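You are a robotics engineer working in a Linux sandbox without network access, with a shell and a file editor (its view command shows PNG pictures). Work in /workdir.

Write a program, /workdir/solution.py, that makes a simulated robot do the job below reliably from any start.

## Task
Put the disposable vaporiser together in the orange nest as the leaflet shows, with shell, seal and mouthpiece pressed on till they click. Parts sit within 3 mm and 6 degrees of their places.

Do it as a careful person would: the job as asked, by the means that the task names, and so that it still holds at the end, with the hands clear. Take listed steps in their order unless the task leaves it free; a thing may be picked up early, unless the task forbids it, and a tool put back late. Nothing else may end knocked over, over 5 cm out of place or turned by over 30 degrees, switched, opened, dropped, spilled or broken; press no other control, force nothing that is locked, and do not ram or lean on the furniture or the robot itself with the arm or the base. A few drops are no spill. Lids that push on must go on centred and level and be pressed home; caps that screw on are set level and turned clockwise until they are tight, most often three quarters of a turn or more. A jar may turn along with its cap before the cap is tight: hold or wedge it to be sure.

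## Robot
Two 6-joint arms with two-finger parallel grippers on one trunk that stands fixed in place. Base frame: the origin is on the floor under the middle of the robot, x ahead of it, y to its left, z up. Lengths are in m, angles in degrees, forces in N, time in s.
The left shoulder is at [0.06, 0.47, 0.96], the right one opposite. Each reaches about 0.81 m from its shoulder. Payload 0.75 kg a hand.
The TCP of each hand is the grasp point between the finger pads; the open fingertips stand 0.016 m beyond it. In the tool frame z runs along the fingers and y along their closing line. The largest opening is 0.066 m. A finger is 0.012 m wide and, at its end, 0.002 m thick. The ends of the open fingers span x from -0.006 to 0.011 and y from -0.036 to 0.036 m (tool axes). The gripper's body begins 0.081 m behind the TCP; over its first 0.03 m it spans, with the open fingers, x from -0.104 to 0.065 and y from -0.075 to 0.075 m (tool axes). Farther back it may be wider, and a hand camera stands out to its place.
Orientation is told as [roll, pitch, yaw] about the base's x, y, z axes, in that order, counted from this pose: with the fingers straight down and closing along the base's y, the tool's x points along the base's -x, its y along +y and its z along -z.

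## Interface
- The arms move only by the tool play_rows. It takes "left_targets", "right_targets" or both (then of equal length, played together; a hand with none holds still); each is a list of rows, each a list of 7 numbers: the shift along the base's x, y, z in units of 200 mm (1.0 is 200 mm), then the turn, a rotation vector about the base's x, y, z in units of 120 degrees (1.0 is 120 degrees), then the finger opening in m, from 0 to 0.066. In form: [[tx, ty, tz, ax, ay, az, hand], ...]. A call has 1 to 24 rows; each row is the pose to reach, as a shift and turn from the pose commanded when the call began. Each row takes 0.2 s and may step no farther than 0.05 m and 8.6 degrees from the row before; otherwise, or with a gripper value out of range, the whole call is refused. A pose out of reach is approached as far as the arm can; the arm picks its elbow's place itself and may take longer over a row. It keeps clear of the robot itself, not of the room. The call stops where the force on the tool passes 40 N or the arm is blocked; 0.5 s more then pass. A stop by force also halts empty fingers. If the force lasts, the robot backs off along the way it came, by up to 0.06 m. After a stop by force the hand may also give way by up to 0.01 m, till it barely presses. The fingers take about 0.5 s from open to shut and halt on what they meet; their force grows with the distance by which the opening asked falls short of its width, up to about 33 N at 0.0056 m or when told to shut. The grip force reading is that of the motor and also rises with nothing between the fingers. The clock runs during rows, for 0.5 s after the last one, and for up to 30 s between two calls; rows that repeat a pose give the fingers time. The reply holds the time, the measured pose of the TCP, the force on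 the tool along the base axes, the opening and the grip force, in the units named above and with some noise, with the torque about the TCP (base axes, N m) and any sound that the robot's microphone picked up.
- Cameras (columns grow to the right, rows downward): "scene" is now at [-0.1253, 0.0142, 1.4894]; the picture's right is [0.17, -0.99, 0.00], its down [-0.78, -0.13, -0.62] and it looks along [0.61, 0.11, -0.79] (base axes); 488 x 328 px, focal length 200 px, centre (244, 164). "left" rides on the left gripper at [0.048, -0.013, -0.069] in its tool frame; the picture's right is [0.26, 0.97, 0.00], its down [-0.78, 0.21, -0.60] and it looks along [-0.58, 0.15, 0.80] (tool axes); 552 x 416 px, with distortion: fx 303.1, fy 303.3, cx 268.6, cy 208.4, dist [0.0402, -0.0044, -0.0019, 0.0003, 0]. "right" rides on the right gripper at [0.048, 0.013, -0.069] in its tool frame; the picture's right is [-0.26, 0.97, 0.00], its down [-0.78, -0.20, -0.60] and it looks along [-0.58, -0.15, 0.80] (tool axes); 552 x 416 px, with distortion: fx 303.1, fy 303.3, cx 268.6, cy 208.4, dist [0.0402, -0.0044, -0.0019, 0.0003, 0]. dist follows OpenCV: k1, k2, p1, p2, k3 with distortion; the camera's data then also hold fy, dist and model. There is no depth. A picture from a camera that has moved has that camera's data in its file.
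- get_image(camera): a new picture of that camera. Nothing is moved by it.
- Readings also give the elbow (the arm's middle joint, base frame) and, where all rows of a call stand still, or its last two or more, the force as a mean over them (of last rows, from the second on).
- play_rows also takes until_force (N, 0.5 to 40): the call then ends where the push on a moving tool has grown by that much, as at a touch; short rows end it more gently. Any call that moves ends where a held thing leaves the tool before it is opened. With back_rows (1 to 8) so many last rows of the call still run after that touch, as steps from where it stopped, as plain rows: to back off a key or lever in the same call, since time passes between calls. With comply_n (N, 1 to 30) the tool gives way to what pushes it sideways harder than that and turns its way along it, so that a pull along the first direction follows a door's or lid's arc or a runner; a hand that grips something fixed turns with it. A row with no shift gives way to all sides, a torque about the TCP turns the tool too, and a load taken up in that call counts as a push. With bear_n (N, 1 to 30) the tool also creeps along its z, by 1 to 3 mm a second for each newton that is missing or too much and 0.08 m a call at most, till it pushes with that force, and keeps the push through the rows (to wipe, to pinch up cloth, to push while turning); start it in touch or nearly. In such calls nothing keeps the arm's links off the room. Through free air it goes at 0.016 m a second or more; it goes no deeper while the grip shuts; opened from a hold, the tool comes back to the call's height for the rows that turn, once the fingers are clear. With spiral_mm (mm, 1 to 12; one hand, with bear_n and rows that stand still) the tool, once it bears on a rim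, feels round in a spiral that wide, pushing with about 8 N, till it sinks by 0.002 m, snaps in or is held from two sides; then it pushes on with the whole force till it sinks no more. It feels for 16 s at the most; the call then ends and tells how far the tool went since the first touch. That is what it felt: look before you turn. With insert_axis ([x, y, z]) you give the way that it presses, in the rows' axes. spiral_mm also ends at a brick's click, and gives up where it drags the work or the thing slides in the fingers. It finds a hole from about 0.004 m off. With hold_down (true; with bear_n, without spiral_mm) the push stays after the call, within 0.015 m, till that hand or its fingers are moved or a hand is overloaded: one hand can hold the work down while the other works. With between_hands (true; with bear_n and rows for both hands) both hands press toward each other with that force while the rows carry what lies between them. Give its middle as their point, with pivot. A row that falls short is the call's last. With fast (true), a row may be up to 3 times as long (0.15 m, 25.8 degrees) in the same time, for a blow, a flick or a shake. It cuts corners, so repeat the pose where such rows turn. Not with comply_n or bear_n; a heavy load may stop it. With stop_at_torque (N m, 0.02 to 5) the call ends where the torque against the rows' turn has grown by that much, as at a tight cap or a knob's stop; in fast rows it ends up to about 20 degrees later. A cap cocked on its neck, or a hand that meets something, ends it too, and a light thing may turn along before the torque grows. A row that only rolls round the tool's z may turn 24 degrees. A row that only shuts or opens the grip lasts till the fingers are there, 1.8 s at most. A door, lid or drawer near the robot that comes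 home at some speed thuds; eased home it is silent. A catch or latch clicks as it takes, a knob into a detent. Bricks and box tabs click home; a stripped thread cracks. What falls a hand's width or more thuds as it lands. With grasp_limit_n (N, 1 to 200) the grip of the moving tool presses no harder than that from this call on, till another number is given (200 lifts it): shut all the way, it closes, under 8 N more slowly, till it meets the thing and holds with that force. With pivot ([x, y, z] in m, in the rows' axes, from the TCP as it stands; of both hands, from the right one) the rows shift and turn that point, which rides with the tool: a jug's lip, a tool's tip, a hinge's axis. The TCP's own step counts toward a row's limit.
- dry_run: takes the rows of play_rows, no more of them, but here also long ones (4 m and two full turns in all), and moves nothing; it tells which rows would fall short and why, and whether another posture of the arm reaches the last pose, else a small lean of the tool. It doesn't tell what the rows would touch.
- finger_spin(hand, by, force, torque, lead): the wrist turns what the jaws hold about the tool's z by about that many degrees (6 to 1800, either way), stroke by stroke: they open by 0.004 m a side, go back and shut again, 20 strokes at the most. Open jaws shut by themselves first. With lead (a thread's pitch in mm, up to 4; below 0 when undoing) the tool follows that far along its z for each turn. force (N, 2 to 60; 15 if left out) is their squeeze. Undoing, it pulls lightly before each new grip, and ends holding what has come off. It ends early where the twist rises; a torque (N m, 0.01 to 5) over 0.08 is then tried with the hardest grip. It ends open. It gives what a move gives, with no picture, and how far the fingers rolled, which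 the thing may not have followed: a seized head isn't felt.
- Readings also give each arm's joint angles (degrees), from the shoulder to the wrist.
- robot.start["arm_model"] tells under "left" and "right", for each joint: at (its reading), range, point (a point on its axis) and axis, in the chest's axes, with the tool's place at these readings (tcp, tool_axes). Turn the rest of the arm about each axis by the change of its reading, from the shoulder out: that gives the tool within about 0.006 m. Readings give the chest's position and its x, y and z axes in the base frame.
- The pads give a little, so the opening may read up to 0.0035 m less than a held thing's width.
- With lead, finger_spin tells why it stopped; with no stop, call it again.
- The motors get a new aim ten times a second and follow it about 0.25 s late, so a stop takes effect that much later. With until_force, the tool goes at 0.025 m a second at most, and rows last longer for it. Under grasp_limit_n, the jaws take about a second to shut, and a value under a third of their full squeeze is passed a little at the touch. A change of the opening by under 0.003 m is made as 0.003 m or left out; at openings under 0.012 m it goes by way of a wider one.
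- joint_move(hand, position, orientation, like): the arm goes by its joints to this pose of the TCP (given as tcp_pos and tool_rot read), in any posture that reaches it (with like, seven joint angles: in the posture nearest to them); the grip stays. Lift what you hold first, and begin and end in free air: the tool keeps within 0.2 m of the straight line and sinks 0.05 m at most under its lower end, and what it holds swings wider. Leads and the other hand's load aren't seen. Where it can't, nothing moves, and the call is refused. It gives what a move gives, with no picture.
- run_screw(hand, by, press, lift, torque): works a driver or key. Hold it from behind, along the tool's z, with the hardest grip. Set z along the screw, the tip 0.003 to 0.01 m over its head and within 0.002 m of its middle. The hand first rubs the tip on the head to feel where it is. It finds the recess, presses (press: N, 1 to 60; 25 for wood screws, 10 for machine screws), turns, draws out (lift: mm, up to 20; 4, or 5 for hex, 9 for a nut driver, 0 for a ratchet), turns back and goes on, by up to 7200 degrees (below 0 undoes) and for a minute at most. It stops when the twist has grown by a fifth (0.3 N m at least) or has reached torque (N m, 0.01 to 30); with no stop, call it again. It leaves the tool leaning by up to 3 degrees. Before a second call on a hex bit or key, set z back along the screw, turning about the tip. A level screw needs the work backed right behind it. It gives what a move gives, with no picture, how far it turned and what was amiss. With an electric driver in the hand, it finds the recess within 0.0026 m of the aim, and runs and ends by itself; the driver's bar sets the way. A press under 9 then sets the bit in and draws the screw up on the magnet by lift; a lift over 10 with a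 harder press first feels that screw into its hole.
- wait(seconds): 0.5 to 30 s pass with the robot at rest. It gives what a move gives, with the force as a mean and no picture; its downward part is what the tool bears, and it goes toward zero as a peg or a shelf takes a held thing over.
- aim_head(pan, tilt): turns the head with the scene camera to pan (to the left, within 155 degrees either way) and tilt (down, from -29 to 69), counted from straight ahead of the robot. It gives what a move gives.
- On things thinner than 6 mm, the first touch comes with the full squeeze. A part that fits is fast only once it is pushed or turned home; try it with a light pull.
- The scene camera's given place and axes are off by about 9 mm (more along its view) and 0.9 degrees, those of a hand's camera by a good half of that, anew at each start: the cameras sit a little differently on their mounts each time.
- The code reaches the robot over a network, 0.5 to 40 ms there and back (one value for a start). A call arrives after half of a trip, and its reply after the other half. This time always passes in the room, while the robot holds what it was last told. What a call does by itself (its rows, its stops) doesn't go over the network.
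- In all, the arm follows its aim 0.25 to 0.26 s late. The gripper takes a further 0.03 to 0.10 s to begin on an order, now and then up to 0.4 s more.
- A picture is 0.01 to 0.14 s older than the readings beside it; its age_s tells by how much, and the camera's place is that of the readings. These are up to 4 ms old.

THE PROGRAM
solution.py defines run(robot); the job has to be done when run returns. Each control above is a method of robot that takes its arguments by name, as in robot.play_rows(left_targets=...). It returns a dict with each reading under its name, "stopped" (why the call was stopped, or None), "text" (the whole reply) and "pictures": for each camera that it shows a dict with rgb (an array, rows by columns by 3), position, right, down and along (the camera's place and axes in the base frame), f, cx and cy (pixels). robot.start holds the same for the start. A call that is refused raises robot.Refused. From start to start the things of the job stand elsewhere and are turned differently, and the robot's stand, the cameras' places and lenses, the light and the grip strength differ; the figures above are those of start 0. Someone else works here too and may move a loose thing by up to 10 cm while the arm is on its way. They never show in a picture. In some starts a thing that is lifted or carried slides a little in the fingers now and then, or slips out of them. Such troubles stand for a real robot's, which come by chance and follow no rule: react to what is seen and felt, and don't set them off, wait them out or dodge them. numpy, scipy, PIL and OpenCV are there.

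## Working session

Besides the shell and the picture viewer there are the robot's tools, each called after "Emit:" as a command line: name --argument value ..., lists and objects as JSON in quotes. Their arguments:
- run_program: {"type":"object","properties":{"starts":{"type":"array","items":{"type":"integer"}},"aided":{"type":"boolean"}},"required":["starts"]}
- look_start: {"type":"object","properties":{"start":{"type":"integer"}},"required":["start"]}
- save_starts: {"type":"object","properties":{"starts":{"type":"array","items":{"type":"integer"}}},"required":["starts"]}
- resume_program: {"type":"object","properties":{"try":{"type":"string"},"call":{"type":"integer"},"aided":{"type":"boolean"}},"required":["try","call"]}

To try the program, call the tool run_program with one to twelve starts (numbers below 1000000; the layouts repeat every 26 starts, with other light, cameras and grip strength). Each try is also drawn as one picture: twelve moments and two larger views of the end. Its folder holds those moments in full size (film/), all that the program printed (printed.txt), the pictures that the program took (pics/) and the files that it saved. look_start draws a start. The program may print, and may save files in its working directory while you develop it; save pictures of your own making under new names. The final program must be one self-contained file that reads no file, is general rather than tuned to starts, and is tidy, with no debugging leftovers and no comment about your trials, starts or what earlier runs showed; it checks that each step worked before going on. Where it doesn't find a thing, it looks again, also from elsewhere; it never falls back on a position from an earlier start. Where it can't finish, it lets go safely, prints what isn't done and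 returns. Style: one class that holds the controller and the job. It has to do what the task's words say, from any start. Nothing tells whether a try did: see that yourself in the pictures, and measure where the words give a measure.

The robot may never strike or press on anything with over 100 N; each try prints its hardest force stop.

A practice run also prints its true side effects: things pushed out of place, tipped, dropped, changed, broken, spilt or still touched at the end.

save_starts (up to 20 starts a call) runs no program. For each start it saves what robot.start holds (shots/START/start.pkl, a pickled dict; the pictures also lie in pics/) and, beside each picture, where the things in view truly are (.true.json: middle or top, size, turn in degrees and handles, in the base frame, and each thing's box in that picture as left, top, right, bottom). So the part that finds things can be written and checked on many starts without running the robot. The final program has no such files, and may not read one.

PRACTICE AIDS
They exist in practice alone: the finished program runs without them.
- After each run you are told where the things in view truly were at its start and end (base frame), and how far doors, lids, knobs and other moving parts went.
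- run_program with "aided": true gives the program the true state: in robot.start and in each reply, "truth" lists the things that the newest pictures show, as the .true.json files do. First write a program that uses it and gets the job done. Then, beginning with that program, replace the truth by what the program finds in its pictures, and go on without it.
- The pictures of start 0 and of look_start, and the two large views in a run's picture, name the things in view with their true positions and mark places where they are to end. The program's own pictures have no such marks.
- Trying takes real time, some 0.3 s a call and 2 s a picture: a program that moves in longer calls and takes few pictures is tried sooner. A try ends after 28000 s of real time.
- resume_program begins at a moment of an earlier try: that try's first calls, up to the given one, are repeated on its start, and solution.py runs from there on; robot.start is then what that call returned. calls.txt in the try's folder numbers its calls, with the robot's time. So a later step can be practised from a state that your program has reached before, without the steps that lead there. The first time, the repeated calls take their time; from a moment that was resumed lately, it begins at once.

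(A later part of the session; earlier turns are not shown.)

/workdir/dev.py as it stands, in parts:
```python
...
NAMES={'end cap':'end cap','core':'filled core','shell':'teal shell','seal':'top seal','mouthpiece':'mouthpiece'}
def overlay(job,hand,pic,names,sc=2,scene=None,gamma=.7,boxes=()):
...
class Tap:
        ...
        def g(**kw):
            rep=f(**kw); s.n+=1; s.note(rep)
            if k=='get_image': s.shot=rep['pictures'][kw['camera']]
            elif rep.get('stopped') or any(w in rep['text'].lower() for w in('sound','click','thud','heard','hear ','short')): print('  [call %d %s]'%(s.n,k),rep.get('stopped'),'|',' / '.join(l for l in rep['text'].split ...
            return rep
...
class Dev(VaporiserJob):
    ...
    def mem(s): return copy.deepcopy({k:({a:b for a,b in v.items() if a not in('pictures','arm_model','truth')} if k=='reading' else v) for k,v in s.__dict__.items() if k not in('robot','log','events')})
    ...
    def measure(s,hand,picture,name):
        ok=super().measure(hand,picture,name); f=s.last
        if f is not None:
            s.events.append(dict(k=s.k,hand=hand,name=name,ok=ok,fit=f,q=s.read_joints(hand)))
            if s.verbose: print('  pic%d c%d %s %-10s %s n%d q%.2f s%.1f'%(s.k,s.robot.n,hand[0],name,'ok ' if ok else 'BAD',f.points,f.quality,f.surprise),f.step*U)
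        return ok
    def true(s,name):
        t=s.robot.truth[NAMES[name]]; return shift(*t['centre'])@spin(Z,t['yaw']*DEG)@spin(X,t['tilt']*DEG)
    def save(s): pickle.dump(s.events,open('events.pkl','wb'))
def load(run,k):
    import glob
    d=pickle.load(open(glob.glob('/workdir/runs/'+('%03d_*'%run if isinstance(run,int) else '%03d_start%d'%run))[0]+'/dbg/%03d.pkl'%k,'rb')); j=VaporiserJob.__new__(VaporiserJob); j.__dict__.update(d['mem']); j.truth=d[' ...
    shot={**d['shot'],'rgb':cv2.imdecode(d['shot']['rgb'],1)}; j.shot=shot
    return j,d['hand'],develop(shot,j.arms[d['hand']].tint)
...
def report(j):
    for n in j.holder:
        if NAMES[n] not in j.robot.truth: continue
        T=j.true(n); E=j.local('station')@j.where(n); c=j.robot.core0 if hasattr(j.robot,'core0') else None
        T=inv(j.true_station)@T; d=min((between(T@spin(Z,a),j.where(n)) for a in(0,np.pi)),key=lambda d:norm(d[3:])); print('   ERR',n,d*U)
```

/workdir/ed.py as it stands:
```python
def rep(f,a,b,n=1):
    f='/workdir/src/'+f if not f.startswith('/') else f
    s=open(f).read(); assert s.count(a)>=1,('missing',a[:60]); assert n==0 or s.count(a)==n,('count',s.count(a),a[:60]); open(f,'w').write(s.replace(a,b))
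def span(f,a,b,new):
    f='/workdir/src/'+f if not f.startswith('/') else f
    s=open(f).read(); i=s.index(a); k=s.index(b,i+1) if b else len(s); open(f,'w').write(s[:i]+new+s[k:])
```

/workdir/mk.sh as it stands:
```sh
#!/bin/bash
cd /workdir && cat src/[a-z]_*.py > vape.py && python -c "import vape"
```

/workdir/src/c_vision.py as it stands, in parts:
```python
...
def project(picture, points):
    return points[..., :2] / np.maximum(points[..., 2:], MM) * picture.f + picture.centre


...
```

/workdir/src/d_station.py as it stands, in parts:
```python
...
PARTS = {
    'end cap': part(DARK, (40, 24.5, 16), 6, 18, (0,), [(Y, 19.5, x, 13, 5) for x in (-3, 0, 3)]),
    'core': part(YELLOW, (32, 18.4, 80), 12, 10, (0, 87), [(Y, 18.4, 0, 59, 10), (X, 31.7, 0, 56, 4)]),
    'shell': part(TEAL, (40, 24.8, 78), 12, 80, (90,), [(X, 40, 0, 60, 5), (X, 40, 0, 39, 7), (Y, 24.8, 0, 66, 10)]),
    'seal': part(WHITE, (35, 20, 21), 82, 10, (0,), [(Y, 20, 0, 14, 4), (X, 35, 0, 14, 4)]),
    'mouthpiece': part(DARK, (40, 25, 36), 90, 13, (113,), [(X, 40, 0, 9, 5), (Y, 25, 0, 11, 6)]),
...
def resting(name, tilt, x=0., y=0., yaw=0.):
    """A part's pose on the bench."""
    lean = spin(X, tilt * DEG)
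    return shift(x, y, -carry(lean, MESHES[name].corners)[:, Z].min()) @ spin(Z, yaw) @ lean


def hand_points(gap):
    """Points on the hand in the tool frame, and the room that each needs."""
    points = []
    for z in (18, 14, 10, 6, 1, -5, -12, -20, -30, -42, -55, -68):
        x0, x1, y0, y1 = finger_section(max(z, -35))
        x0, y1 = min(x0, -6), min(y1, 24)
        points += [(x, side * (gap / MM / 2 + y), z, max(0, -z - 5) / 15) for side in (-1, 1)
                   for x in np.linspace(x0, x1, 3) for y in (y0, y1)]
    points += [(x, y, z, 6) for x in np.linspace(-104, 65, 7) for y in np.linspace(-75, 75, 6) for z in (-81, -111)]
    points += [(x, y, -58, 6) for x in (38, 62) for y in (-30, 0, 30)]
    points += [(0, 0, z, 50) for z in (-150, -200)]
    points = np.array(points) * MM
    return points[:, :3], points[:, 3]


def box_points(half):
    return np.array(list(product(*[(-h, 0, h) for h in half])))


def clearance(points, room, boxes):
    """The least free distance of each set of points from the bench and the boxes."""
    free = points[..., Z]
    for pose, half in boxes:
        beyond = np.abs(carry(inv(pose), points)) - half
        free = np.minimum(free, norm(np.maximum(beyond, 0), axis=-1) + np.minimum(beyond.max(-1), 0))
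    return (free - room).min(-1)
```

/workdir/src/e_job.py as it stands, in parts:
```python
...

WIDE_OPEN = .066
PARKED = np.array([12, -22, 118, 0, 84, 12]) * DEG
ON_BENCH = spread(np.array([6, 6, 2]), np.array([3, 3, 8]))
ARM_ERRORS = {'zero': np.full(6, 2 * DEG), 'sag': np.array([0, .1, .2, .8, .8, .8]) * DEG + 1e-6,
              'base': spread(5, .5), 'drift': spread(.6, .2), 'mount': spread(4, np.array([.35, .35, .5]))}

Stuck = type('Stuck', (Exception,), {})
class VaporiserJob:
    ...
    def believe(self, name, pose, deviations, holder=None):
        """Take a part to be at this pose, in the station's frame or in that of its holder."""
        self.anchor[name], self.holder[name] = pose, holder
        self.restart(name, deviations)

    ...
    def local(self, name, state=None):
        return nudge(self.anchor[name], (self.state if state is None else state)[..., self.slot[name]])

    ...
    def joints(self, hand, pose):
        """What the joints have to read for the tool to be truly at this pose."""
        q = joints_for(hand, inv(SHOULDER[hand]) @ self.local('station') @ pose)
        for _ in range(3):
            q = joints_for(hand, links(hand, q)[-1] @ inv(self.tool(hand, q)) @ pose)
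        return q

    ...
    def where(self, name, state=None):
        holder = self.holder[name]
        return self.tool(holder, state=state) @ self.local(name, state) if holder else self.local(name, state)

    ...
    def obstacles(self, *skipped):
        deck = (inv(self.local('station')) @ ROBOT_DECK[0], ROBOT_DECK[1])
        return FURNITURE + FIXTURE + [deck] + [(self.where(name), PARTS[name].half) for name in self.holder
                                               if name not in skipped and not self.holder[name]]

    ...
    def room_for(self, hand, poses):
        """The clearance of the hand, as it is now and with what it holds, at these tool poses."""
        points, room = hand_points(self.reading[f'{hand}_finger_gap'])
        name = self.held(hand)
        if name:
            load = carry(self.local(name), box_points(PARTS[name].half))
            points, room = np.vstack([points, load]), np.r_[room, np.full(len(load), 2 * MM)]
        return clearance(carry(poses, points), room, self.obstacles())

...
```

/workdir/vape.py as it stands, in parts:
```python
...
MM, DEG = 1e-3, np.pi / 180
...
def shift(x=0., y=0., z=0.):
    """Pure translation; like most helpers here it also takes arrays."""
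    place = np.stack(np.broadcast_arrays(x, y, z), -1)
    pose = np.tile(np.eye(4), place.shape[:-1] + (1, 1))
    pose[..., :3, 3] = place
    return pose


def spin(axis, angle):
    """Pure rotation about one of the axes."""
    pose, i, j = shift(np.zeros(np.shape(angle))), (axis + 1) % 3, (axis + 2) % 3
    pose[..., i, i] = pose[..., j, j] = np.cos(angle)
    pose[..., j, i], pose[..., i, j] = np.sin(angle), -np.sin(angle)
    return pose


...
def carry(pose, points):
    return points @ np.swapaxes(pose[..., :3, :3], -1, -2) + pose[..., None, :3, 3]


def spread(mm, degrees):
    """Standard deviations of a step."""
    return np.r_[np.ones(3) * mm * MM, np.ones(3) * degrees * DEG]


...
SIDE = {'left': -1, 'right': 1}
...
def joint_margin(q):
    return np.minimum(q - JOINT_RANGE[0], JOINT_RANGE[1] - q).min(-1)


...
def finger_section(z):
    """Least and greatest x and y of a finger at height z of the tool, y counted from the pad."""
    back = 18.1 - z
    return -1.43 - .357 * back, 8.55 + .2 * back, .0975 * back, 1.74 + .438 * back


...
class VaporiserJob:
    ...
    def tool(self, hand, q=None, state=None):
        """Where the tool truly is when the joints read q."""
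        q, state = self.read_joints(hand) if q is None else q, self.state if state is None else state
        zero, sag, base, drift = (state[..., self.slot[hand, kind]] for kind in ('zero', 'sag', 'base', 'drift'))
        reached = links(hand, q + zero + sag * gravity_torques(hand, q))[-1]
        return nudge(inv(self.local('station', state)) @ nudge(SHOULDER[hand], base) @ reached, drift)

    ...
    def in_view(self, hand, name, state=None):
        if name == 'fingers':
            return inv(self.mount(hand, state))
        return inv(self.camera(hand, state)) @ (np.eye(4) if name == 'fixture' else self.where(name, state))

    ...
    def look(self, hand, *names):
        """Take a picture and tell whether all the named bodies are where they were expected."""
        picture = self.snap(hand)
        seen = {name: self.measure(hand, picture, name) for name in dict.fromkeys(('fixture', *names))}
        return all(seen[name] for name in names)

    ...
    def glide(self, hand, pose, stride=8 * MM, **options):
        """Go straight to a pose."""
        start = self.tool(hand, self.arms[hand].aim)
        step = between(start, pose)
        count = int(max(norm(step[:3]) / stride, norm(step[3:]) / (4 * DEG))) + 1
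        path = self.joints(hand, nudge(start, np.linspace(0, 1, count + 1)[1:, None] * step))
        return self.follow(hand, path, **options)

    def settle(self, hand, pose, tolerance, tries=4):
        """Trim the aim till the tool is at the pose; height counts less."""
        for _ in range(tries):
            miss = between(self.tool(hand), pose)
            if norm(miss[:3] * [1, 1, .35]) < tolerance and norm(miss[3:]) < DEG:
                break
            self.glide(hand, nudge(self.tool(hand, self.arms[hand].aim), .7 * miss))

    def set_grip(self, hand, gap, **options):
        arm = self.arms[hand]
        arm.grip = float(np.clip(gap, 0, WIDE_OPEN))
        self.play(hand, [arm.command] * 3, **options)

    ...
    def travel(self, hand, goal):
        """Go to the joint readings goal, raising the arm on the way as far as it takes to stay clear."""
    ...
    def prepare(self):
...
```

```bash
cd /workdir; ls start0/pics v | head -80; python -c "
import pickle
t=pickle.load(open('truth.pkl','rb'))
for s in range(26):
    c=t[s]['filled core']['centre']; o=[c[0]+.01,c[1]-.13]
    print(s,'nest %.3f %.3f'%tuple(o),' | '.join('%s %4.0f %4.0f y%4.0f t%3.0f'%(n[-5:],(t[s][n]['centre'][0]-o[0])*1e3,(t[s][n]['centre'][1]-o[1])*1e3,t[s][n]['yaw'],t[s][n]['tilt']) if n in t[s] else n+' none' for n in ['end cap','teal shell','top seal','mouthpiece']))
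"
```

```text
start0/pics:
000_left.json
000_left.png
000_right.json
000_right.png
000_scene.json
000_scene.png

v:
a.png
b.png
0 nest 0.530 0.130 d cap -172  -97 y -46 t  0 | shell  -90  -75 y 126 t 90 |  seal -104   39 y  45 t  0 | piece   14 -222 y-144 t113
1 nest 0.430 0.080 d cap   21  234 y-175 t  0 | shell  -84  -40 y 106 t 90 |  seal   23 -113 y -63 t  0 | piece  -34 -315 y-121 t113
2 nest 0.430 0.080 d cap   14 -128 y -42 t  0 | shell   -9 -246 y 140 t 90 |  seal -126   65 y -20 t  0 | piece -145  -56 y 160 t113
3 nest 0.430 0.080 d cap -131  -46 y  73 t  0 | shell    9 -181 y  48 t 90 |  seal -106   61 y-108 t  0 | piece  -84 -211 y -15 t113
4 nest 0.430 0.130 d cap  -63  -38 y -52 t  0 | shell   20 -185 y -27 t 90 |  seal -139 -129 y-102 t  0 | piece  -53 -294 y 116 t113
5 nest 0.430 0.080 d cap  114  208 y-154 t  0 | shell    3 -178 y  40 t 90 |  seal -148  -90 y 167 t  0 | piece  -65   50 y -75 t113
6 nest 0.430 0.080 d cap   31  -73 y-151 t  0 | shell   -2 -181 y-136 t 90 |  seal -145 -299 y  44 t  0 | piece -112   67 y  79 t113
7 nest 0.480 0.030 d cap -111 -106 y 161 t  0 | shell  -22 -154 y  13 t 90 |  seal  -91  110 y -16 t  0 | piece -104   50 y-130 t113
8 nest 0.430 0.080 d cap -181  -51 y -88 t  0 | shell  -87   30 y -43 t 90 |  seal  -29 -194 y-139 t  0 | piece  -71 -103 y -53 t113
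9 nest 0.430 0.080 d cap  -68  -72 y-152 t  0 | shell  -39 -242 y  63 t 90 |  seal  -80   28 y 146 t  0 | piece  -61 -149 y-136 t113
10 nest 0.430 -0.020 d cap -193   49 y 117 t  0 | shell  -60  -54 y -94 t 95 |  seal -101   10 y-139 t  0 | piece   44    3 y  65 t114
11 nest 0.430 0.080 d cap -135 -235 y -77 t  0 | shell   11 -274 y 142 t 90 |  seal  -89  -76 y  -5 t  0 | piece   34 -124 y  55 t113
12 nest 0.430 0.080 d cap -127  -85 y -36 t  0 | shell -108 -234 y 127 t 90 |  seal -130   74 y  53 t  0 | piece  -12 -116 y 123 t113
13 nest 0.430 0.130 d cap -129   71 y -85 t  0 | shell   -9 -120 y-130 t 90 |  seal  -74   51 y 113 t  0 | piece  -79 -223 y-109 t113
14 nest 0.430 0.130 d cap  -75 -104 y-130 t  0 | shell   20 -221 y-179 t 90 |  seal  -83  -14 y  99 t  0 | piece  -74 -188 y -33 t113
15 nest 0.430 0.080 d cap   -3 -201 y  34 t  0 | shell  -92   34 y -83 t 90 |  seal  -31 -121 y 122 t  0 | piece -135  -36 y -34 t113
16 nest 0.430 0.080 d cap  -83   87 y-176 t  0 | shell   14 -325 y-154 t 90 |  seal -157 -185 y  64 t  0 | piece  -70 -189 y -13 t113
17 nest 0.480 0.080 d cap -112   55 y  18 t  0 | shell  -99 -162 y  43 t 90 |  seal  -71  -10 y -22 t  0 | piece -120  -80 y 173 t113
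18 nest 0.430 0.080 d cap -157  -57 y -69 t  0 | shell  -61 -244 y   9 t 90 |  seal  -55  -60 y  -9 t  0 | piece  -66   28 y  -7 t113
19 nest 0.430 0.080 d cap -175  177 y 124 t  0 | shell  -15  -91 y 157 t 86 |  seal -123  180 y -88 t  0 | piece  -99 -118 y 173 t113
20 nest 0.430 0.080 d cap -106  109 y  80 t  0 | shell -130    3 y -49 t 90 |  seal   35  176 y -44 t  0 | piece    7 -160 y -20 t113
21 nest 0.530 0.130 d cap    1  -85 y  18 t  0 | shell   42  135 y  24 t 90 |  seal  -92 -233 y  15 t  0 | piece  -98 -171 y -80 t113
22 nest 0.480 0.030 d cap    3 -164 y-119 t  0 | shell -104 -114 y  95 t 90 |  seal  -95  -25 y -97 t  0 | piece   -5  -93 y -83 t113
23 nest 0.430 0.080 d cap  -67  -50 y 167 t  0 | shell -100 -225 y 101 t 90 |  seal  -79  123 y  63 t  0 | piece -133 -122 y -22 t113
24 nest 0.430 0.080 d cap   46  102 y  88 t  0 | shell -125   31 y-146 t 90 |  seal -152  208 y   2 t  0 | piece  -66 -210 y-155 t113
25 nest 0.480 -0.070 d cap  -85  129 y -20 t  0 | shell  -62  -97 y  -9 t 90 |  seal  -70   69 y 100 t  0 | piece   45 -162 y 107 t 97
```

View /workdir/start0/pics/000_scene.png

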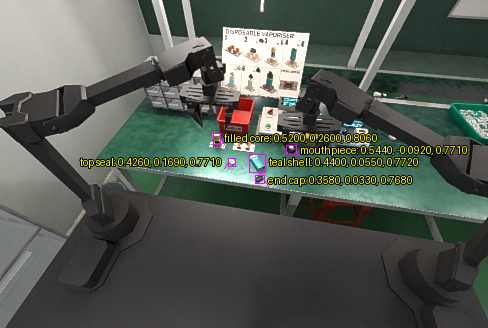

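```bash
cd /workdir; export OMP_NUM_THREADS=1 OPENBLAS_NUM_THREADS=1
python - <<'E'
from ed import *
rep('e_job.py',"'mount': spread(4, np.array([.35, .35, .5]))","'mount': spread(6.5, np.array([.4, .4, .5]))")
span('d_station.py','def hand_points(gap):','def box_points','''def hand_model():
    """Points on the shut hand in the tool frame, the side to which each opens, and the room that it needs."""
    rows = []
    for z in (18, 14, 10, 6, 1, -5, -12, -20, -30, -42, -55, -68):
        x0, x1, y0, y1 = finger_section(max(z, -35))
        rows += [(x, side * y, z, side, max(0, -z - 5) / 15) for side in (-1, 1)
                 for x in np.linspace(min(x0, -3), x1, 3) for y in (y0, min(y1, 24))]
    rows += [(x, y, z, 0, 4) for x in np.linspace(-104, 65, 7) for y in np.linspace(-75, 75, 6) for z in (-81, -111)]
    rows += [(x, y, -58, 0, 4) for x in (38, 62) for y in (-30, 0, 30)]
    rows = np.array(rows + [(0, 0, z, 0, 50) for z in (-150, -200)])
    return Record(points=rows[:, :3] * MM, opens=np.outer(rows[:, 3], [0, .5, 0]), room=rows[:, 4] * MM)


HAND = hand_model()


''')
rep('e_job.py',"points, room = hand_points(self.reading[f'{hand}_finger_gap'])","points, room = HAND.points + HAND.opens * self.reading[f'{hand}_finger_gap'], HAND.room")
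rep('e_job.py',"WIDE_OPEN = .066\n","WIDE_OPEN = .066\nSPARE_GAP = 16 * MM\nHOVER = 45 * MM\nSTOP_COST = 2.5\n")
E
cat > src/g_plan.py <<'E'

    # ---- planning

    def effort(self, name, hand, places, grasps, widths, rise=30 * MM):
        """How awkward it is to hold a part by each grasp at each place; infinite where it cannot be done."""
        poses = places[:, None] @ grasps
        cost = np.full(poses.shape[:2], np.inf)
        place, grasp = np.nonzero((poses[..., Z, Z] < -.35) & (np.abs(poses[..., Z, Y]) < .2))
        poses = poses[place, grasp]
        if not len(poses):
            return cost
        stages = np.array([poses, poses @ shift(z=-HOVER), shift(z=rise) @ poses])
        q = self.joints(hand, stages)
        margin = joint_margin(q).min(0) - 99 * (np.ptp(q, axis=0).max(1) > 60 * DEG)
        k = margin > 2 * DEG
        room, boxes = np.inf, self.obstacles(name, *self.home)
        for stage, spare in [(0, 0), (0, SPARE_GAP), (1, SPARE_GAP)]:
            points = HAND.points + HAND.opens * (widths[grasp[k], None, None] + spare)
            room = np.minimum(room, clearance(carry(stages[stage, k], points), HAND.room, boxes))
        lean = np.arccos(-poses[k, Z, Z].clip(-1, 1))
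        cost[place[k], grasp[k]] = np.where(room > .5 * MM, (
            1.5 * lean ** 2 + 2 * np.exp(-margin[k] / (7 * DEG)) + 2 * np.exp(-room / (2.5 * MM))
            + .1 * q[0, k, 5] ** 2 + .1 * q[0, k, 3] ** 2), np.inf)
        return cost

    def seats(self, name):
        """The poses that a part may end in: all but the core fit either way round."""
        return PARTS[name].seat @ spin(Z, np.array([0] if name == 'core' else [0, np.pi]))

    def stops(self, name):
        """Free places on the bench where a part can be put down to be taken anew."""
        grid = np.array([[x, y, 0] for x in (-150, -115, -80) for y in range(-260, 261, 20)]) * MM
        room, spots = clearance(grid[:, None] + [0, 0, 1], 0, []) * 0 + 1, []
        for pose, half in self.obstacles(name):
            level = np.c_[grid[:, :2], np.full(len(grid), pose[Z, 3] + 1)]
            room = np.minimum(room, clearance(level[:, None], 0, [(shift(z=1) @ pose, half)]))
        for k in np.argsort(-room):
            if room[k] > norm(PARTS[name].half) + 8 * MM and all(norm(grid[k] - spot) > 65 * MM for spot in spots):
                spots.append(grid[k])
        return np.array([resting(name, PARTS[name].tilts[0], *spot[:2], yaw * DEG)
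                         for spot in spots for yaw in range(0, 360, 20)])

    def routes(self, name):
        """The cost of getting a part home from each grasp of each hand, and from each stop."""
        part, stops = PARTS[name], self.stops(name)
        held = np.array([2 * self.effort(name, hand, self.seats(name), part.grasps, part.widths,
                                         part.entry + 15 * MM).min(0) for hand in SIDE])
        at_stop = np.array([self.effort(name, hand, stops, part.grasps, part.widths) for hand in SIDE])
        for _ in range(3):
            rest = STOP_COST + (at_stop + held[:, None]).min((0, 2))
            held = np.minimum(held, (at_stop + rest[:, None]).min(1))
        return Record(held=held, stops=stops, rest=rest)

    def choose_grasp(self, name, routes):
        part = PARTS[name]
        cost = routes.held + [self.effort(name, hand, self.where(name)[None], part.grasps, part.widths)[0]
                              for hand in SIDE]
        if cost.min() == np.inf:
            raise Stuck(f'no way was found to take the {name}')
        hand, grasp = np.unravel_index(cost.argmin(), cost.shape)
        return list(SIDE)[hand], part.grasps[grasp], part.widths[grasp]

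    def choose_place(self, name, routes):
        """Where to bring a held part next, and whether that is its seat."""
        hand, seats = self.holder[name], self.seats(name)
        grip = inv(self.local(name))[None], np.array([self.reading[f'{hand}_finger_gap']])
        cost = np.r_[2 * self.effort(name, hand, seats, *grip, PARTS[name].entry + 15 * MM)[:, 0],
                     self.effort(name, hand, routes.stops, *grip)[:, 0] + routes.rest]
        if cost.min() == np.inf:
            raise Stuck(f'no place was found for the {name}')
        return np.concatenate([seats, routes.stops])[cost.argmin()], cost.argmin() < len(seats)
E
./mk.sh
cat > tp.py <<'E'
from dev import *
import sys
T=pickle.load(open('truth.pkl','rb'))
class R: start={}
def mk(s):
    j=VaporiserJob(R); t=T[s]; c=t['filled core']['centre']; j.anchor['station']=shift(c[0]+.01,c[1]-.13,.76)
    for n,m in NAMES.items():
        if m in t: j.believe(n,inv(j.anchor['station'])@shift(*t[m]['centre'])@spin(Z,t[m]['yaw']*DEG)@spin(X,t[m]['tilt']*DEG),ON_BENCH)
    return j
def lean(T): return np.degrees(np.arccos(-T[2,2].clip(-1,1)))
if __name__=='__main__':
  for s in (map(int,sys.argv[1:]) if sys.argv[1:] else range(26)):
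    j=mk(s); out=[]; t0=time.time()
    for n in PARTS:
        o=n[-4:]+':'
        try:
            for it in range(4):
                r=j.routes(n); h,g,w=j.choose_grasp(n,r); P=j.where(n)
                o+=' %s%.0f(%.1f)'%(h[0].upper(),lean(P@g),j.effort(n,h,P[None],g[None],np.array([w]))[0,0])
                j.believe(n,inv(g),ON_BENCH,h); j.reading={h+'_finger_gap':w}
                P,home=j.choose_place(n,r); j.believe(n,P,ON_BENCH)
                o+='>%.0f(%.1f)'%(lean(P@g),j.effort(n,h,P[None],g[None],np.array([w]))[0,0])
                if home: o+='w%.0f'%(w*1e3); break
        except Stuck as e: o+=' STUCK'; j.believe(n,PARTS[n].seat,ON_BENCH)
        j.home.append(n); out.append(o)
    print(s,' | '.join(out),'%.0fs'%(time.time()-t0),flush=True)
E
python tp.py 0 7 8
```

```text
0  cap: L10(0.3)>10(1.9)w20 | core: L10(0.1)>10(0.2)w32 | hell: L0(0.8)>0(0.2) L40(1.2)>50(1.7)w40 | seal: L10(0.2)>10(0.2)w35 | iece: STUCK 117s
7  cap: R0(0.3)>0(0.2) L10(0.6)>10(2.5)w20 | core: L20(0.3)>20(0.5)w32 | hell: R0(0.4)>0(0.4) L40(1.7)>50(1.6)w40 | seal: L20(0.6)>20(0.4)w20 | iece: L3(0.1)>3(0.2) L53(2.3)>60(2.1)w40 152s
8  cap: L0(0.2)>0(1.4)w20 | core: L0(0.0)>0(0.2)w32 | hell: L0(0.4)>0(0.3) L40(1.1)>50(1.7)w40 | seal: L30(1.4)>30(0.6)w35 | iece: R3(0.3)>3(0.8) L53(2.4)>60(2.0)w40 105s
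```

```bash
cd /workdir; export OMP_NUM_THREADS=1 OPENBLAS_NUM_THREADS=1
python - <<'E'
from ed import *
span('d_station.py','def clearance(','\0' if 0 else None,'''def clearance(points, room, boxes, enough=30 * MM):
    """The least free distance of each set of points from the bench and the boxes, counted up to enough."""
    room = np.broadcast_to(room, points.shape[:-1]).ravel()
    flat = points.reshape(-1, 3)
    free = np.minimum(flat[:, Z] - room, enough)
    underside, y = free + np.maximum(flat[:, Z] - room - enough, 0), flat[:, Y].copy()
    for pose, half in boxes:
        extent = np.abs(pose[:3, :3]) @ half + enough
        k = np.flatnonzero(underside < pose[Z, 3] + extent[Z])
        for axis in (Y, X):
            k = k[np.abs(flat[k, axis] - pose[axis, 3]) < extent[axis] + room[k]]
        beyond = np.abs(carry(inv(pose), flat[k])) - half
        free[k] = np.minimum(free[k], norm(np.maximum(beyond, 0), axis=1) + np.minimum(beyond.max(1), 0) - room[k])
    return free.reshape(points.shape[:-1]).min(-1)

''')
rep('d_station.py','''    room = np.broadcast_to(room, points.shape[:-1]).ravel()
    flat = points.reshape(-1, 3)
    free = np.minimum(flat[:, Z] - room, enough)
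    underside, y = free + np.maximum(flat[:, Z] - room - enough, 0), flat[:, Y].copy()
''','''    flat, room = points.reshape(-1, 3), np.broadcast_to(room, points.shape[:-1]).ravel()
    underside = flat[:, Z] - room
    free = np.minimum(underside, enough)
''')
span('g_plan.py','        margin = joint_margin','        return cost\n\n    def seats','''        margin = joint_margin(q).min(0)
        k = (margin > 2 * DEG) & (np.ptp(q, axis=0).max(1) < 60 * DEG)
        room, boxes = np.inf, self.obstacles(name, *self.home)
        for stage, spare in [(0, 0), (0, SPARE_GAP), (1, SPARE_GAP)]:
            points = HAND.points + HAND.opens * (widths[grasp[k], None, None] + spare)
            room = np.minimum(room, clearance(carry(stages[stage, k], points), HAND.room, boxes, 10 * MM))
        lean = np.arccos(-poses[k, Z, Z].clip(-1, 1))
        cost[place[k], grasp[k]] = np.where(room > .5 * MM, (
            1.5 * lean ** 2 + 2 * np.exp(-margin[k] / (7 * DEG)) + 2 * np.exp(-room / (2.5 * MM))
            + 30 * poses[k, Z, Y] ** 2 + .1 * q[0, k, 5] ** 2 + .1 * q[0, k, 3] ** 2), np.inf)
''')
rep('g_plan.py','(np.abs(poses[..., Z, Y]) < .2)','(np.abs(poses[..., Z, Y]) < .33)')
span('g_plan.py','        room, spots = ','        return np.array([resting','''        room, spots = np.inf, []
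        for pose, half in self.obstacles(name):
            beyond = np.abs(carry(inv(pose), grid + [0, 0, pose[Z, 3]])) - half
            room = np.minimum(room, norm(np.maximum(beyond, 0), axis=1))
        for k in np.argsort(-room):
            if room[k] > norm(PARTS[name].half) + 8 * MM and all(norm(grid[k] - spot) > 65 * MM for spot in spots):
                spots.append(grid[k])
''')
span('g_plan.py','    def choose_grasp','    def choose_place','''    def choose_grasp(self, name, routes):
        """The hand, grasp and width for taking a part up; at need the hand is canted to reach it."""
        part, place = PARTS[name], self.where(name)[None]
        grasps = part.grasps @ spin(X, np.array([[0], [-14], [14]]) * DEG)
        cost = routes.held + [[self.effort(name, hand, place, canted, part.widths)[0] for hand in SIDE]
                              for canted in grasps]
        if cost.min() == np.inf:
            raise Stuck(f'no way was found to take the {name}')
        cant, hand, k = np.unravel_index(cost.argmin(), cost.shape)
        return list(SIDE)[hand], grasps[cant, k], part.widths[k]

''')
E
./mk.sh; (python tp.py 0 1 2 3 4 5 6 7 8 9 10 11 12 > /tmp/a.txt &  python tp.py 13 14 15 16 17 18 19 20 21 22 23 24 25 > /tmp/b.txt; wait); cat /tmp/a.txt /tmp/b.txt
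```

```text
0  cap: L10(0.3)>10(1.9)w20 | core: L10(0.1)>10(0.3)w32 | hell: L0(0.8)>0(0.2) L40(1.2)>50(1.8)w40 | seal: L10(0.2)>10(0.2)w35 | iece: R14(3.6)>14(3.0) L53(2.4)>60(2.1)w40 31s
1  cap: L0(0.2)>0(1.4)w20 | core: L0(0.1)>0(0.2)w32 | hell: L30(2.1)>60(2.0)w40 | seal: L20(1.4)>20(0.4)w20 | iece: R53(2.5)>60(3.1)w40 17s
2  cap: R0(0.9)>0(0.2) L0(0.5)>0(1.4)w20 | core: L0(0.1)>0(0.2)w32 | hell: R0(0.4)>0(0.2) L50(2.4)>40(1.1)w40 | seal: L0(0.1)>0(0.2)w20 | iece: L53(2.4)>60(2.0)w40 28s
3  cap: L0(0.2)>0(1.4)w20 | core: L0(0.1)>0(0.2)w32 | hell: R0(0.9)>0(0.4) L50(2.4)>40(1.1)w40 | seal: L0(0.1)>0(0.2)w35 | iece: R7(0.2)>7(0.7) L53(2.4)>60(2.0)w40 23s
4  cap: L0(0.2)>0(1.3)w20 | core: L0(0.1)>0(0.1)w32 | hell: R20(0.7)>20(0.9) L40(2.2)>50(1.5)w40 | seal: L0(0.2)>0(0.1)w20 | iece: R3(0.1)>3(0.1) L53(2.4)>60(2.0)w40 21s
5  cap: L0(0.8)>0(1.4)w20 | core: L0(0.1)>0(0.2)w32 | hell: R0(0.8)>0(0.4) L50(2.5)>40(1.1)w40 | seal: L0(0.2)>0(0.2)w35 | iece: L3(0.2)>3(0.3) L53(2.4)>60(2.0)w40 25s
6  cap: L14(3.3)>14(3.4)w20 | core: L0(0.1)>0(0.2)w32 | hell: L40(2.2)>50(1.5)w40 | seal: R30(0.5)>30(1.4)w20 | iece: L3(0.1)>3(0.4) L53(2.4)>60(2.0)w40 21s
7  cap: L17(3.5)>17(2.9) L10(0.3)>10(2.5)w20 | core: L20(0.4)>20(0.6)w32 | hell: R0(0.4)>0(0.4) L40(1.7)>50(1.6)w40 | seal: L20(0.6)>20(0.5)w20 | iece: L3(0.1)>3(0.2) L53(2.3)>60(2.1)w40 31s
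8  cap: L0(0.2)>0(1.4)w20 | core: L0(0.1)>0(0.2)w32 | hell: L0(0.4)>0(0.3) L40(1.1)>50(1.8)w40 | seal: L30(1.4)>30(0.7)w35 | iece: R3(0.3)>3(0.8) L53(2.4)>60(2.0)w40 24s
9  cap: L0(0.6)>0(1.4)w20 | core: L0(0.1)>0(0.2)w32 | hell: R0(0.3)>0(0.2) L50(2.4)>40(1.1)w40 | seal: L0(0.1)>0(0.2)w20 | iece: R3(0.3)>3(0.1) L53(2.4)>60(2.0)w40 24s
10  cap: STUCK | core: L20(0.4)>20(0.5)w18 | hell: R45(1.8)>50(1.6)w40 | seal: R10(0.2)>10(0.3)w20 | iece: STUCK 20s
11  cap: R0(0.2)>0(0.3) L0(0.2)>0(1.4)w20 | core: L0(0.1)>0(0.2)w32 | hell: R10(0.7)>10(1.0) L50(2.4)>40(1.1)w40 | seal: L0(0.3)>0(0.2)w35 | iece: R17(2.3)>17(0.4) L53(2.4)>60(2.0)w40 36s
12  cap: L0(0.3)>0(1.4)w20 | core: L0(0.1)>0(0.2)w32 | hell: R0(0.2)>0(0.2) L50(2.4)>40(1.1)w40 | seal: L0(0.1)>0(0.2)w35 | iece: R7(0.3)>7(0.1) L53(2.4)>60(2.0)w40 29s
13  cap: L0(0.2)>0(1.3)w20 | core: L0(0.1)>0(0.1)w32 | hell: L30(1.7)>60(2.0)w40 | seal: L0(0.1)>0(0.1)w20 | iece: R3(0.5)>3(0.1) L53(2.4)>60(2.0)w40 22s
14  cap: L0(0.4)>0(1.3)w20 | core: L0(0.1)>0(0.1)w32 | hell: STUCK | seal: L0(0.1)>0(0.1)w20 | iece: R3(0.2)>3(0.7) L53(2.5)>60(2.0)w40 20s
15  cap: R0(0.2)>0(0.4) L0(0.5)>0(1.4)w20 | core: L0(0.1)>0(0.2)w32 | hell: L0(0.3)>0(0.3) L40(1.3)>50(1.8)w40 | seal: L20(0.5)>20(0.4)w20 | iece: L3(0.2)>3(0.4) L53(2.4)>60(2.0)w40 29s
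16  cap: L0(0.2)>0(1.4)w20 | core: L0(0.1)>0(0.2)w32 | hell: R10(0.5)>10(0.3) L40(2.0)>50(1.5)w40 | seal: L20(0.9)>20(0.4)w20 | iece: R53(3.3)>60(3.1)w40 22s
17  cap: L0(0.3)>0(1.8)w20 | core: L10(0.1)>10(0.3)w32 | hell: R0(0.5)>0(0.4) L40(2.0)>50(1.5)w40 | seal: L10(0.2)>10(0.3)w20 | iece: L53(2.4)>60(2.0)w40 22s
18  cap: L0(0.2)>0(1.4)w20 | core: L0(0.1)>0(0.2)w32 | hell: R0(0.7)>0(0.2) L50(2.4)>40(1.1)w40 | seal: L0(0.4)>0(0.2)w20 | iece: L3(0.2)>3(0.4) L53(2.4)>60(2.0)w40 26s
19  cap: L10(0.2)>10(1.9)w20 | core: L0(0.1)>0(0.2)w32 | hell: R14(0.5)>10(0.4) L40(1.7)>50(1.5)w40 | seal: L0(0.2)>0(0.2)w20 | iece: R7(0.2)>7(0.1) L53(2.4)>60(2.0)w40 28s
20  cap: L0(0.2)>0(1.4)w20 | core: L0(0.1)>0(0.2)w32 | hell: L0(0.4)>0(0.3) L40(1.1)>50(1.8)w40 | seal: L0(0.1)>0(0.2)w20 | iece: R53(2.9)>60(3.1)w40 22s
21  cap: L17(3.7)>17(2.9) L10(0.3)>10(1.9)w20 | core: L10(0.1)>10(0.3)w32 | hell: STUCK | seal: R10(0.2)>10(0.4) L10(0.3)>10(0.2)w35 | iece: R13(0.5)>13(0.5) L53(2.5)>60(2.1)w40 36s
22  cap: R10(0.3)>10(0.4) L10(0.4)>10(2.5)w20 | core: L20(0.4)>20(0.6)w32 | hell: R0(0.3)>0(0.2) L40(1.7)>50(1.6)w40 | seal: L20(0.5)>20(0.5)w20 | iece: R53(2.4)>60(2.4)w40 32s
23  cap: L0(0.3)>0(1.4)w20 | core: L0(0.1)>0(0.2)w32 | hell: R0(0.2)>0(0.2) L40(1.7)>50(1.5)w40 | seal: L0(0.1)>0(0.2)w35 | iece: L7(0.4)>7(0.6) L53(2.4)>60(2.0)w40 26s
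24  cap: STUCK | core: L0(0.1)>0(0.2)w32 | hell: L0(0.2)>0(0.3) L50(2.4)>40(1.1)w40 | seal: L0(0.2)>0(0.2)w20 | iece: R3(0.2)>3(0.1) L53(2.4)>60(2.0)w40 22s
25  cap: L0(0.3)>0(0.3) R10(0.4)>10(1.8)w20 | core: R30(1.9)>30(0.7)w18 | hell: R40(1.5)>50(1.7)w40 | seal: R10(0.6)>10(0.3)w35 | iece: R13(0.8)>3(0.3) R53(2.4)>60(2.0)w40 32s
```

```bash
cd /workdir; export OMP_NUM_THREADS=1 OPENBLAS_NUM_THREADS=1
cat > src/h_work.py <<'E'

    # ---- handling

    def take(self, name, routes):
        """Pick a part up; False if it was not found as expected, on the bench or then in the hand."""
        hand, grasp, width = self.choose_grasp(name, routes)
        self.set_grip(hand, width + SPARE_GAP)
        self.travel(hand, self.joints(hand, self.where(name) @ grasp @ shift(z=-HOVER)))
        for back in (HOVER / 2, 0):
            if not self.look(hand, name):
                return False
            self.glide(hand, self.where(name) @ grasp @ shift(z=-back))
        self.look(hand, name)
        self.settle(hand, self.where(name) @ grasp, MM)
        self.set_grip(hand, 0)
        held = inv(self.tool(hand)) @ self.where(name)
        held[Y, 3] = 0
        self.believe(name, held, spread(np.array([1.5, .7, 1.5]), 3), hand)
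        self.glide(hand, shift(z=30 * MM) @ self.tool(hand))
        return self.look(hand, name)

    def bring(self, name, place):
        """Move a held part straight to a pose."""
        return self.glide(self.holder[name], place @ inv(self.local(name)))

    def let_go(self, name):
        hand = self.holder[name]
        self.believe(name, self.where(name), spread(1.5, 3))
        self.set_grip(hand, self.reading[f'{hand}_finger_gap'] + SPARE_GAP)
        self.glide(hand, self.tool(hand) @ shift(z=-HOVER / 2))
E
./mk.sh
python - <<'E'
from ed import *
rep('/workdir/dev.py',"    def save(s):",'''    def ck(s,label):
        pickle.dump(dict(mem=s.mem(),n=s.robot.n,truth=s.robot.truth),open('ck_%s.pkl'%label,'wb')); print('CK',label,'call',s.robot.n,'clock',s.reading['clock'])
    def resume(s):
        import glob
        r=s.robot.start
        if r['clock']<1:
            try: c=s.true('core')[:3,3]; s.true_station=shift(c[0]+.01,c[1]-.13,.76)
            except KeyError: s.true_station=None
            return None
        best=None
        for f in glob.glob('/workdir/runs/*/ck_*.pkl'):
            d=pickle.load(open(f,'rb')); m=d['mem']['reading']; e=abs(m['clock']-r['clock'])*.001+sum(norm(np.subtract(m[h+'_tcp_pos'],r[h+'_tcp_pos'])) for h in SIDE)
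            if best is None or e<best[0]: best=(e,f,d)
        e,f,d=best; print('RESUME',f,'%.4f'%e); s.__dict__.update(d['mem']); s.reading=r; s.robot.n=d['n']; s.robot.truth={**d['truth'],**s.robot.truth}; return f.split('ck_')[1][:-4]
    def st(s,label,hand,*names):
        r=s.reading; o='%-8s c%d F%s gap%.1f g%.0f'%(label,s.robot.n,np.round(r[hand+'_wrist_force']).astype(int),r[hand+'_finger_gap']*1e3,r[hand+'_gripper_force'])
        for n in names:
            W=s.where(n); o+=' | %s bel %s yaw%.1f tilt%.1f'%(n[-5:],np.round(W[:3,3]*1e3,1),np.degrees(np.arctan2(W[1,0],W[0,0])),np.degrees(np.arccos(W[2,2].clip(-1,1))))
            t=s.robot.truth.get(NAMES[n])
            if t: o+=' TRUE %s yaw%.1f tilt%.1f'%(np.round((np.array(t['centre'])-s.true_station[:3,3])*1e3,1),t['yaw'],t['tilt'])
        print(o)
    def save(s):''')
E
cat > solution.py <<'E'
import sys
sys.path.insert(0,'/workdir')
from dev import *
def run(robot):
    j=Dev(robot); j.verbose=False; at=j.resume()
    j.prepare(); report(j); j.ck('prep'); j.verbose=True
    n='end cap'; r=j.routes(n); print(j.take(n,r)); h=j.holder[n]; j.st('taken',h,n)
    P,home=j.choose_place(n,r); print(home); up=PARTS[n].entry
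    j.travel(h,j.joints(h,shift(z=up+.015)@P@inv(j.local(n)))); j.look(h,n); j.st('hover',h,n)
    j.bring(n,shift(z=up+.003)@P); j.look(h,n); j.st('low',h,n)
    j.settle(h,shift(z=up+.003)@P@inv(j.local(n)),.0005); j.look(h,n); j.st('settled',h,n); j.ck('capover')
    j.bring(n,shift(z=-.001)@P); j.look(h,n); j.st('down',h,n)
    j.let_go(n); j.look(h,n); j.st('free',h,n); j.home.append(n); j.ck('cap')
    n='core'; r=j.routes(n); print(j.take(n,r)); h=j.holder[n]; j.st('taken',h,n)
    P,home=j.choose_place(n,r); print(home); up=PARTS[n].entry
    j.travel(h,j.joints(h,shift(z=up+.015)@P@inv(j.local(n)))); j.look(h,'end cap',n); j.st('hover',h,n,'end cap')
    j.bring(n,shift(z=up+.003)@P); j.look(h,'end cap',n); j.st('low',h,n)
    j.settle(h,shift(z=up+.003)@P@inv(j.local(n)),.0005); j.look(h,'end cap',n); j.st('settled',h,n); j.ck('coreover')
    j.bring(n,shift(z=-.001)@P); j.look(h,n); j.st('down',h,n,'end cap'); j.ck('coredown')
E
```

```text
(no output)
```

Emit:
run_program --starts '[8]' --aided true

```text
start 8: the program ran to its end; ended at 254 s after 112 calls; force stops 0; side effects: w core is still touched; picture: runs/013_start8/film.png
truly, at the start (base frame, m): end cap middle [0.249, 0.029, 0.768], turned -88.0 degrees; filled core middle [0.42, 0.21, 0.806], turned -90.0 degrees; teal shell middle [0.343, 0.11, 0.772], turned -43.0 degrees; top seal middle [0.401, -0.114, 0.771], turned -139.0 degrees; mouthpiece middle [0.359, -0.023, 0.771], turned -53.0 degrees; belt stop key middle [0.54, -0.085, 0.825], slid to -0.0 (shut 0.0, open 0.005); belt start key middle [0.54, -0.022, 0.825], slid to -0.0 (shut 0.0, open 0.005); counter zero key middle [0.54, -0.148, 0.825], slid to -0.0 (shut 0.0, open 0.005); emergency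 stop middle [0.533, -0.225, 0.843], slid to -0.0 (shut 0.0, open 0.009); belt speed dial middle [0.648, -0.098, 0.825], turned to 70.0 degrees (shut 0.0, open 140.0); main switch of the belt middle [0.648, -0.022, 0.825], turned to 90.0 degrees (shut 0.0, open 90.0); bench lamp switch middle [0.648, -0.174, 0.825], turned to 90.0 degrees (shut 0.0, open 90.0); call lamp switch middle [0.648, -0.25, 0.825], turned to 0.0 degrees (shut 0.0, open 90.0); reject bin middle [0.61, 0.15, 0.802], turned -90.0 degrees; tester power switch middle [0.573, -0.397, 0.81], turned to 90.0 degrees (shut 0.0, open 90.0)
truly, at the end (base frame, m): end cap middle [0.43, 0.08, 0.774], turned -90.0 degrees; filled core middle [0.43, 0.08, 0.812], turned -90.0 degrees; teal shell middle [0.343, 0.11, 0.772], turned -43.0 degrees; top seal middle [0.401, -0.114, 0.771], turned -139.0 degrees; mouthpiece middle [0.359, -0.023, 0.771], turned -53.0 degrees; reject bin middle [0.61, 0.15, 0.802], turned -90.0 degrees; main switch of the belt middle [0.648, -0.022, 0.825], turned to 90.0 degrees (shut 0.0, open 90.0); belt speed dial middle [0.648, -0.098, 0.825], turned to 70.0 degrees (shut 0.0, open 140.0); test key middle [0.519, -0.397, 0.81], slid to -0.0 (shut 0.0, open 0.005); emergency stop middle [0.533, -0.225, 0.843], slid to -0.0 (shut 0.0, open 0.009); bench lamp switch middle [0.648, -0.174, 0.825], turned to 90.0 degrees (shut 0.0, open 90.0); tester power switch middle [0.573, -0.397, 0.81], turned to 90.0 degrees (shut 0.0, open 90.0); middle right parts cabinet drawer middle [0.725, 0.324, 0.858], slid to 0.0 (shut 0.0, open 0.125); top right parts cabinet drawer middle [0.725, 0.324, 0.929], slid to 0.0 (shut 0.0, open 0.125); call lamp switch middle [0.648, -0.25, 0.825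], turned to 0.0 degrees (shut 0.0, open 90.0); leaflet middle [0.834, 0.055, 0.983], turned -90.0 degrees
truly, parts that move: belt stop key slides from 0 (shut) to 5 (open) mm: -0 at the start, -0 to -0 on the way, -0 at the end; belt start key slides from 0 (shut) to 5 (open) mm: -0 at the start, -0 to -0 on the way, -0 at the end; counter zero key slides from 0 (shut) to 5 (open) mm: -0 at the start, -0 to -0 on the way, -0 at the end; emergency stop slides from 0 (shut) to 9 (open) mm: -0 at the start, -0 to -0 on the way, -0 at the end; belt speed dial turns from 0 (shut) to 140 (open) degrees: 70 at the start, 70 to 70 on the way, 70 at the end; main switch of the belt turns from 0 (shut) to 90 (open) degrees: 90 at the start, 90 to 90 on the way, 90 at the end; bench lamp switch turns from 0 (shut) to 90 (open) degrees: 90 at the start, 90 to 90 on the way, 90 at the end; call lamp switch turns from 0 (shut) to 90 (open) degrees: 0 at the start, 0 to 0 on the way, 0 at the end
 tilt3.2 TRUE [ 0.  0. 14.] yaw-90.0 tilt0.0
CK cap call 92 clock 222.2
  pic35 c96 l fixture    ok  n136 q0.96 s1.1 [ 0.02 -0.37 -0.36  0.12 -0.16 -0.09]
  pic35 c96 l core       ok  n154 q0.96 s0.6 [-0.03 -0.18  0.09 -0.11  0.09 -0.36]
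  pic36 c98 l fixture    ok  n122 q0.93 s1.0 [ 0.03  0.16 -0.08  0.08 -0.11 -0.09]
  pic36 c98 l core       ok  n203 q0.98 s0.7 [ 0.01 -0.01  0.06 -0.12  0.09  0.14]
  pic37 c100 l fixture    ok  n153 q0.87 s1.6 [ 0.13 -0.32 -0.28  0.01 -0.19  0.01]
  pic37 c100 l core       ok  n236 q0.96 s1.8 [ 0.02  0.12 -0.4  -0.08  0.05  0.27]
  pic38 c103 l fixture    ok  n118 q0.96 s1.3 [ 0.34  0.13  0.2   0.03 -0.01 -0.06]
  pic38 c103 l core       ok  n239 q0.86 s0.3 [-0.16  0.04 -0.16 -0.41 -0.29 -0.04]
True
taken    c103 F[ 0 -1 -4] gap30.2 g33 | core bel [-11.3 130.   75.2] yaw-89.9 tilt0.3 TRUE [-11. 130.  75.] yaw-90.0 tilt0.0
True
  pic39 c105 l fixture    ok  n160 q0.96 s1.5 [ 0.14 -0.17 -0.22  0.06  0.3   0.05]
  pic39 c105 l end cap    BAD n45 q0.20 s5.7 [-0.51  1.15  0.33  0.46  0.34 -0.42]
  pic39 c105 l core       ok  n213 q0.88 s1.2 [ 0.06  0.    0.2  -0.17 -0.02  0.17]
hover    c105 F[-7  6  0] gap30.2 g33 | core bel [-1.1  1.1 75.5] yaw-90.2 tilt0.2 TRUE [-1.  1. 75.] yaw-90.0 tilt1.0 | d cap bel [ 0.2  0.4 15.9] yaw90.0 tilt3.2 TRUE [ 0.  0. 14.] yaw-90.0 tilt0.0
  pic40 c107 l fixture    ok  n172 q0.92 s0.9 [-0.11  0.16  0.11  0.02  0.03 -0.02]
  pic40 c107 l end cap    BAD n51 q0.35 s3.6 [-0.81 -0.71  0.44  0.12 -0.71 -0.67]
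  pic40 c107 l core       ok  n209 q0.81 s0.5 [ 0.01 -0.02  0.08 -0.04 -0.01  0.04]
low      c107 F[-1  0  2] gap30.2 g33 | core bel [-0.8  0.7 64.7] yaw-90.3 tilt0.1 TRUE [-1.  1. 65.] yaw-90.0 tilt1.0
  pic41 c110 l fixture    ok  n167 q0.94 s0.9 [ 0.03  0.19  0.12  0.   -0.01  0.03]
  pic41 c110 l end cap    BAD n52 q0.29 s3.4 [-0.76 -0.58  0.27  0.1  -0.3  -0.72]
  pic41 c110 l core       ok  n208 q0.85 s0.5 [ 0.01  0.01  0.05 -0.07 -0.    0.01]
settled  c110 F[-2  2 -1] gap30.2 g33 | core bel [ 0.2  0.2 65.6] yaw-90.1 tilt0.0 TRUE [ 0.  0. 65.] yaw-90.0 tilt1.0
CK coreover call 110 clock 251.3
  pic42 c112 l fixture    ok  n195 q0.90 s1.0 [-0.23 -0.04 -0.13  0.    0.01  0.02]
  pic42 c112 l core       ok  n202 q0.86 s0.4 [-0.03  0.    0.02 -0.05 -0.02 -0.04]
down     c112 F[ 1 -2  6] gap30.2 g33 | core bel [ 0.1  0.  52.1] yaw-90.0 tilt0.1 TRUE [ 0.  0. 52.] yaw-90.0 tilt1.0 | d cap bel [ 0.2  0.4 15.9] yaw90.0 tilt3.2 TRUE [ 0.  0. 14.] yaw-90.0 tilt0.0
CK coredown call 112 clock 253.6
```

```bash
cd /workdir; export OMP_NUM_THREADS=1 OPENBLAS_NUM_THREADS=1; grep -v fixture runs/013_start8/printed.txt | head -32
cat > sh.py <<'E'
from dev import *
# usage: sh.py run[:start] k1,k2.. [names] [scale]
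import sys
a=sys.argv[1].split(':'); run=int(a[0]) if len(a)==1 else (int(a[0]),int(a[1]))
names=sys.argv[3].split(',') if len(sys.argv)>3 and sys.argv[3]!='-' else list(PARTS)
ks=[int(k) for k in sys.argv[2].split(',')]; ims=[]; sc=float(sys.argv[4]) if len(sys.argv)>4 else 2
for k in ks:
    j,h,p=load(run,k)
    for n in ['fixture']+[n for n in names if n in j.holder]: j.measure(h,p,n)
    im=overlay(j,h,p,names,sc=sc)
    n=next((n for n in names if n in j.holder),None)
    if n and sc>1:
        c=project(p,j.in_view(h,n)[:3,3])*sc; w=400 if len(ks)>2 else 600; x,y=np.clip((c-w/2).astype(int),0,[im.shape[1]-w,im.shape[0]-w]); im=im[y:y+w,x:x+w].copy()
    cv2.putText(im,str(k),(4,16),0,.6,(0,255,255),2); ims.append(im)
cv2.imwrite('v/a.png',grid(ims,min(len(ks),3 if sc>1 else 2)))
E
python sh.py 13 26,28,29,31,33,34 'end cap' 2
```

```text
   ERR core [ 0.  0. -0.  0.  0.  0.]
   ERR shell [-0.92 -2.14 -0.68 -0.42  2.11 -0.47]
   ERR mouthpiece [-0.36 -1.68 -2.46 -0.49  1.16 -1.28]
   ERR end cap [ 0.01 -0.39  0.26  0.11 -0.49  0.1 ]
   ERR seal [-2.03 -0.74  0.34  0.    0.68  1.25]
CK prep call 69 clock 177.8
  pic26 c74 l end cap    ok  n127 q0.90 s2.5 [-0.03 -0.36 -1.1   1.67 -0.55 -0.79]
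  pic27 c76 l end cap    ok  n130 q0.78 s1.4 [-0.15  0.   -0.39  0.05 -0.23 -0.28]
  pic28 c78 l end cap    BAD n133 q0.53 s1.6 [ 0.13 -0.27 -0.38 -0.11 -0.04 -0.06]
  pic29 c81 l end cap    ok  n80 q0.65 s1.6 [ 0.16 -0.5   0.28 -4.43 -0.79  0.47]
True
taken    c81 F[ 0  0 -4] gap18.8 g32 | d cap bel [-180.7  -51.    38.2] yaw91.6 tilt3.3 TRUE [-181.  -51.   38.] yaw-88.0 tilt0.0
True
  pic30 c83 l end cap    ok  n82 q0.71 s1.3 [-0.07  0.01 -0.03  0.06 -0.5  -0.35]
hover    c83 F[-6  7  1] gap18.8 g33 | d cap bel [-0.5  0.9 47.5] yaw89.9 tilt0.3 TRUE [ 0.  1. 47.] yaw-89.0 tilt3.0
  pic31 c85 l end cap    ok  n77 q0.58 s0.5 [ 0.   -0.   -0.03  0.05 -0.15 -0.05]
low      c85 F[0 0 1] gap18.8 g33 | d cap bel [-0.7  0.2 34.6] yaw90.1 tilt0.1 TRUE [-1.  0. 34.] yaw-89.0 tilt3.0
  pic32 c87 l end cap    BAD n78 q0.53 s0.6 [-0.01  0.    0.01  0.02 -0.13 -0.1 ]
settled  c87 F[-3  3  0] gap18.8 g33 | d cap bel [-0.2 -0.2 34.3] yaw89.9 tilt0.0 TRUE [ 0.  0. 33.] yaw-89.0 tilt3.0
CK capover call 87 clock 215.2
  pic33 c89 l end cap    BAD n57 q0.26 s0.8 [-0.03 -0.08  0.05  0.01 -0.17  0.05]
down     c89 F[1 0 8] gap18.8 g33 | d cap bel [ 0.1 -0.5 15.6] yaw89.8 tilt0.1 TRUE [ 0. -1. 15.] yaw-89.0 tilt3.0
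  pic34 c92 l end cap    ok  n85 q0.68 s1.2 [ 0.32 -0.62 -0.68  3.06  0.18 -0.  ]
free     c92 F[ 0  0 -4] gap34.8 g0 | d cap bel [ 0.2  0.4 15.9] yaw90.0 tilt3.2 TRUE [ 0.  0. 14.] yaw-90.0 tilt0.0
CK cap call 92 clock 222.2
  pic35 c96 l core       ok  n154 q0.96 s0.6 [-0.03 -0.18  0.09 -0.11  0.09 -0.36]
  pic36 c98 l core       ok  n203 q0.98 s0.7 [ 0.01 -0.01  0.06 -0.12  0.09  0.14]
  pic37 c100 l core       ok  n236 q0.96 s1.8 [ 0.02  0.12 -0.4  -0.08  0.05  0.27]
  pic38 c103 l core       ok  n239 q0.86 s0.3 [-0.16  0.04 -0.16 -0.41 -0.29 -0.04]
True
taken    c103 F[ 0 -1 -4] gap30.2 g33 | core bel [-11.3 130.   75.2] yaw-89.9 tilt0.3 TRUE [-11. 130.  75.] yaw-90.0 tilt0.0
True
```

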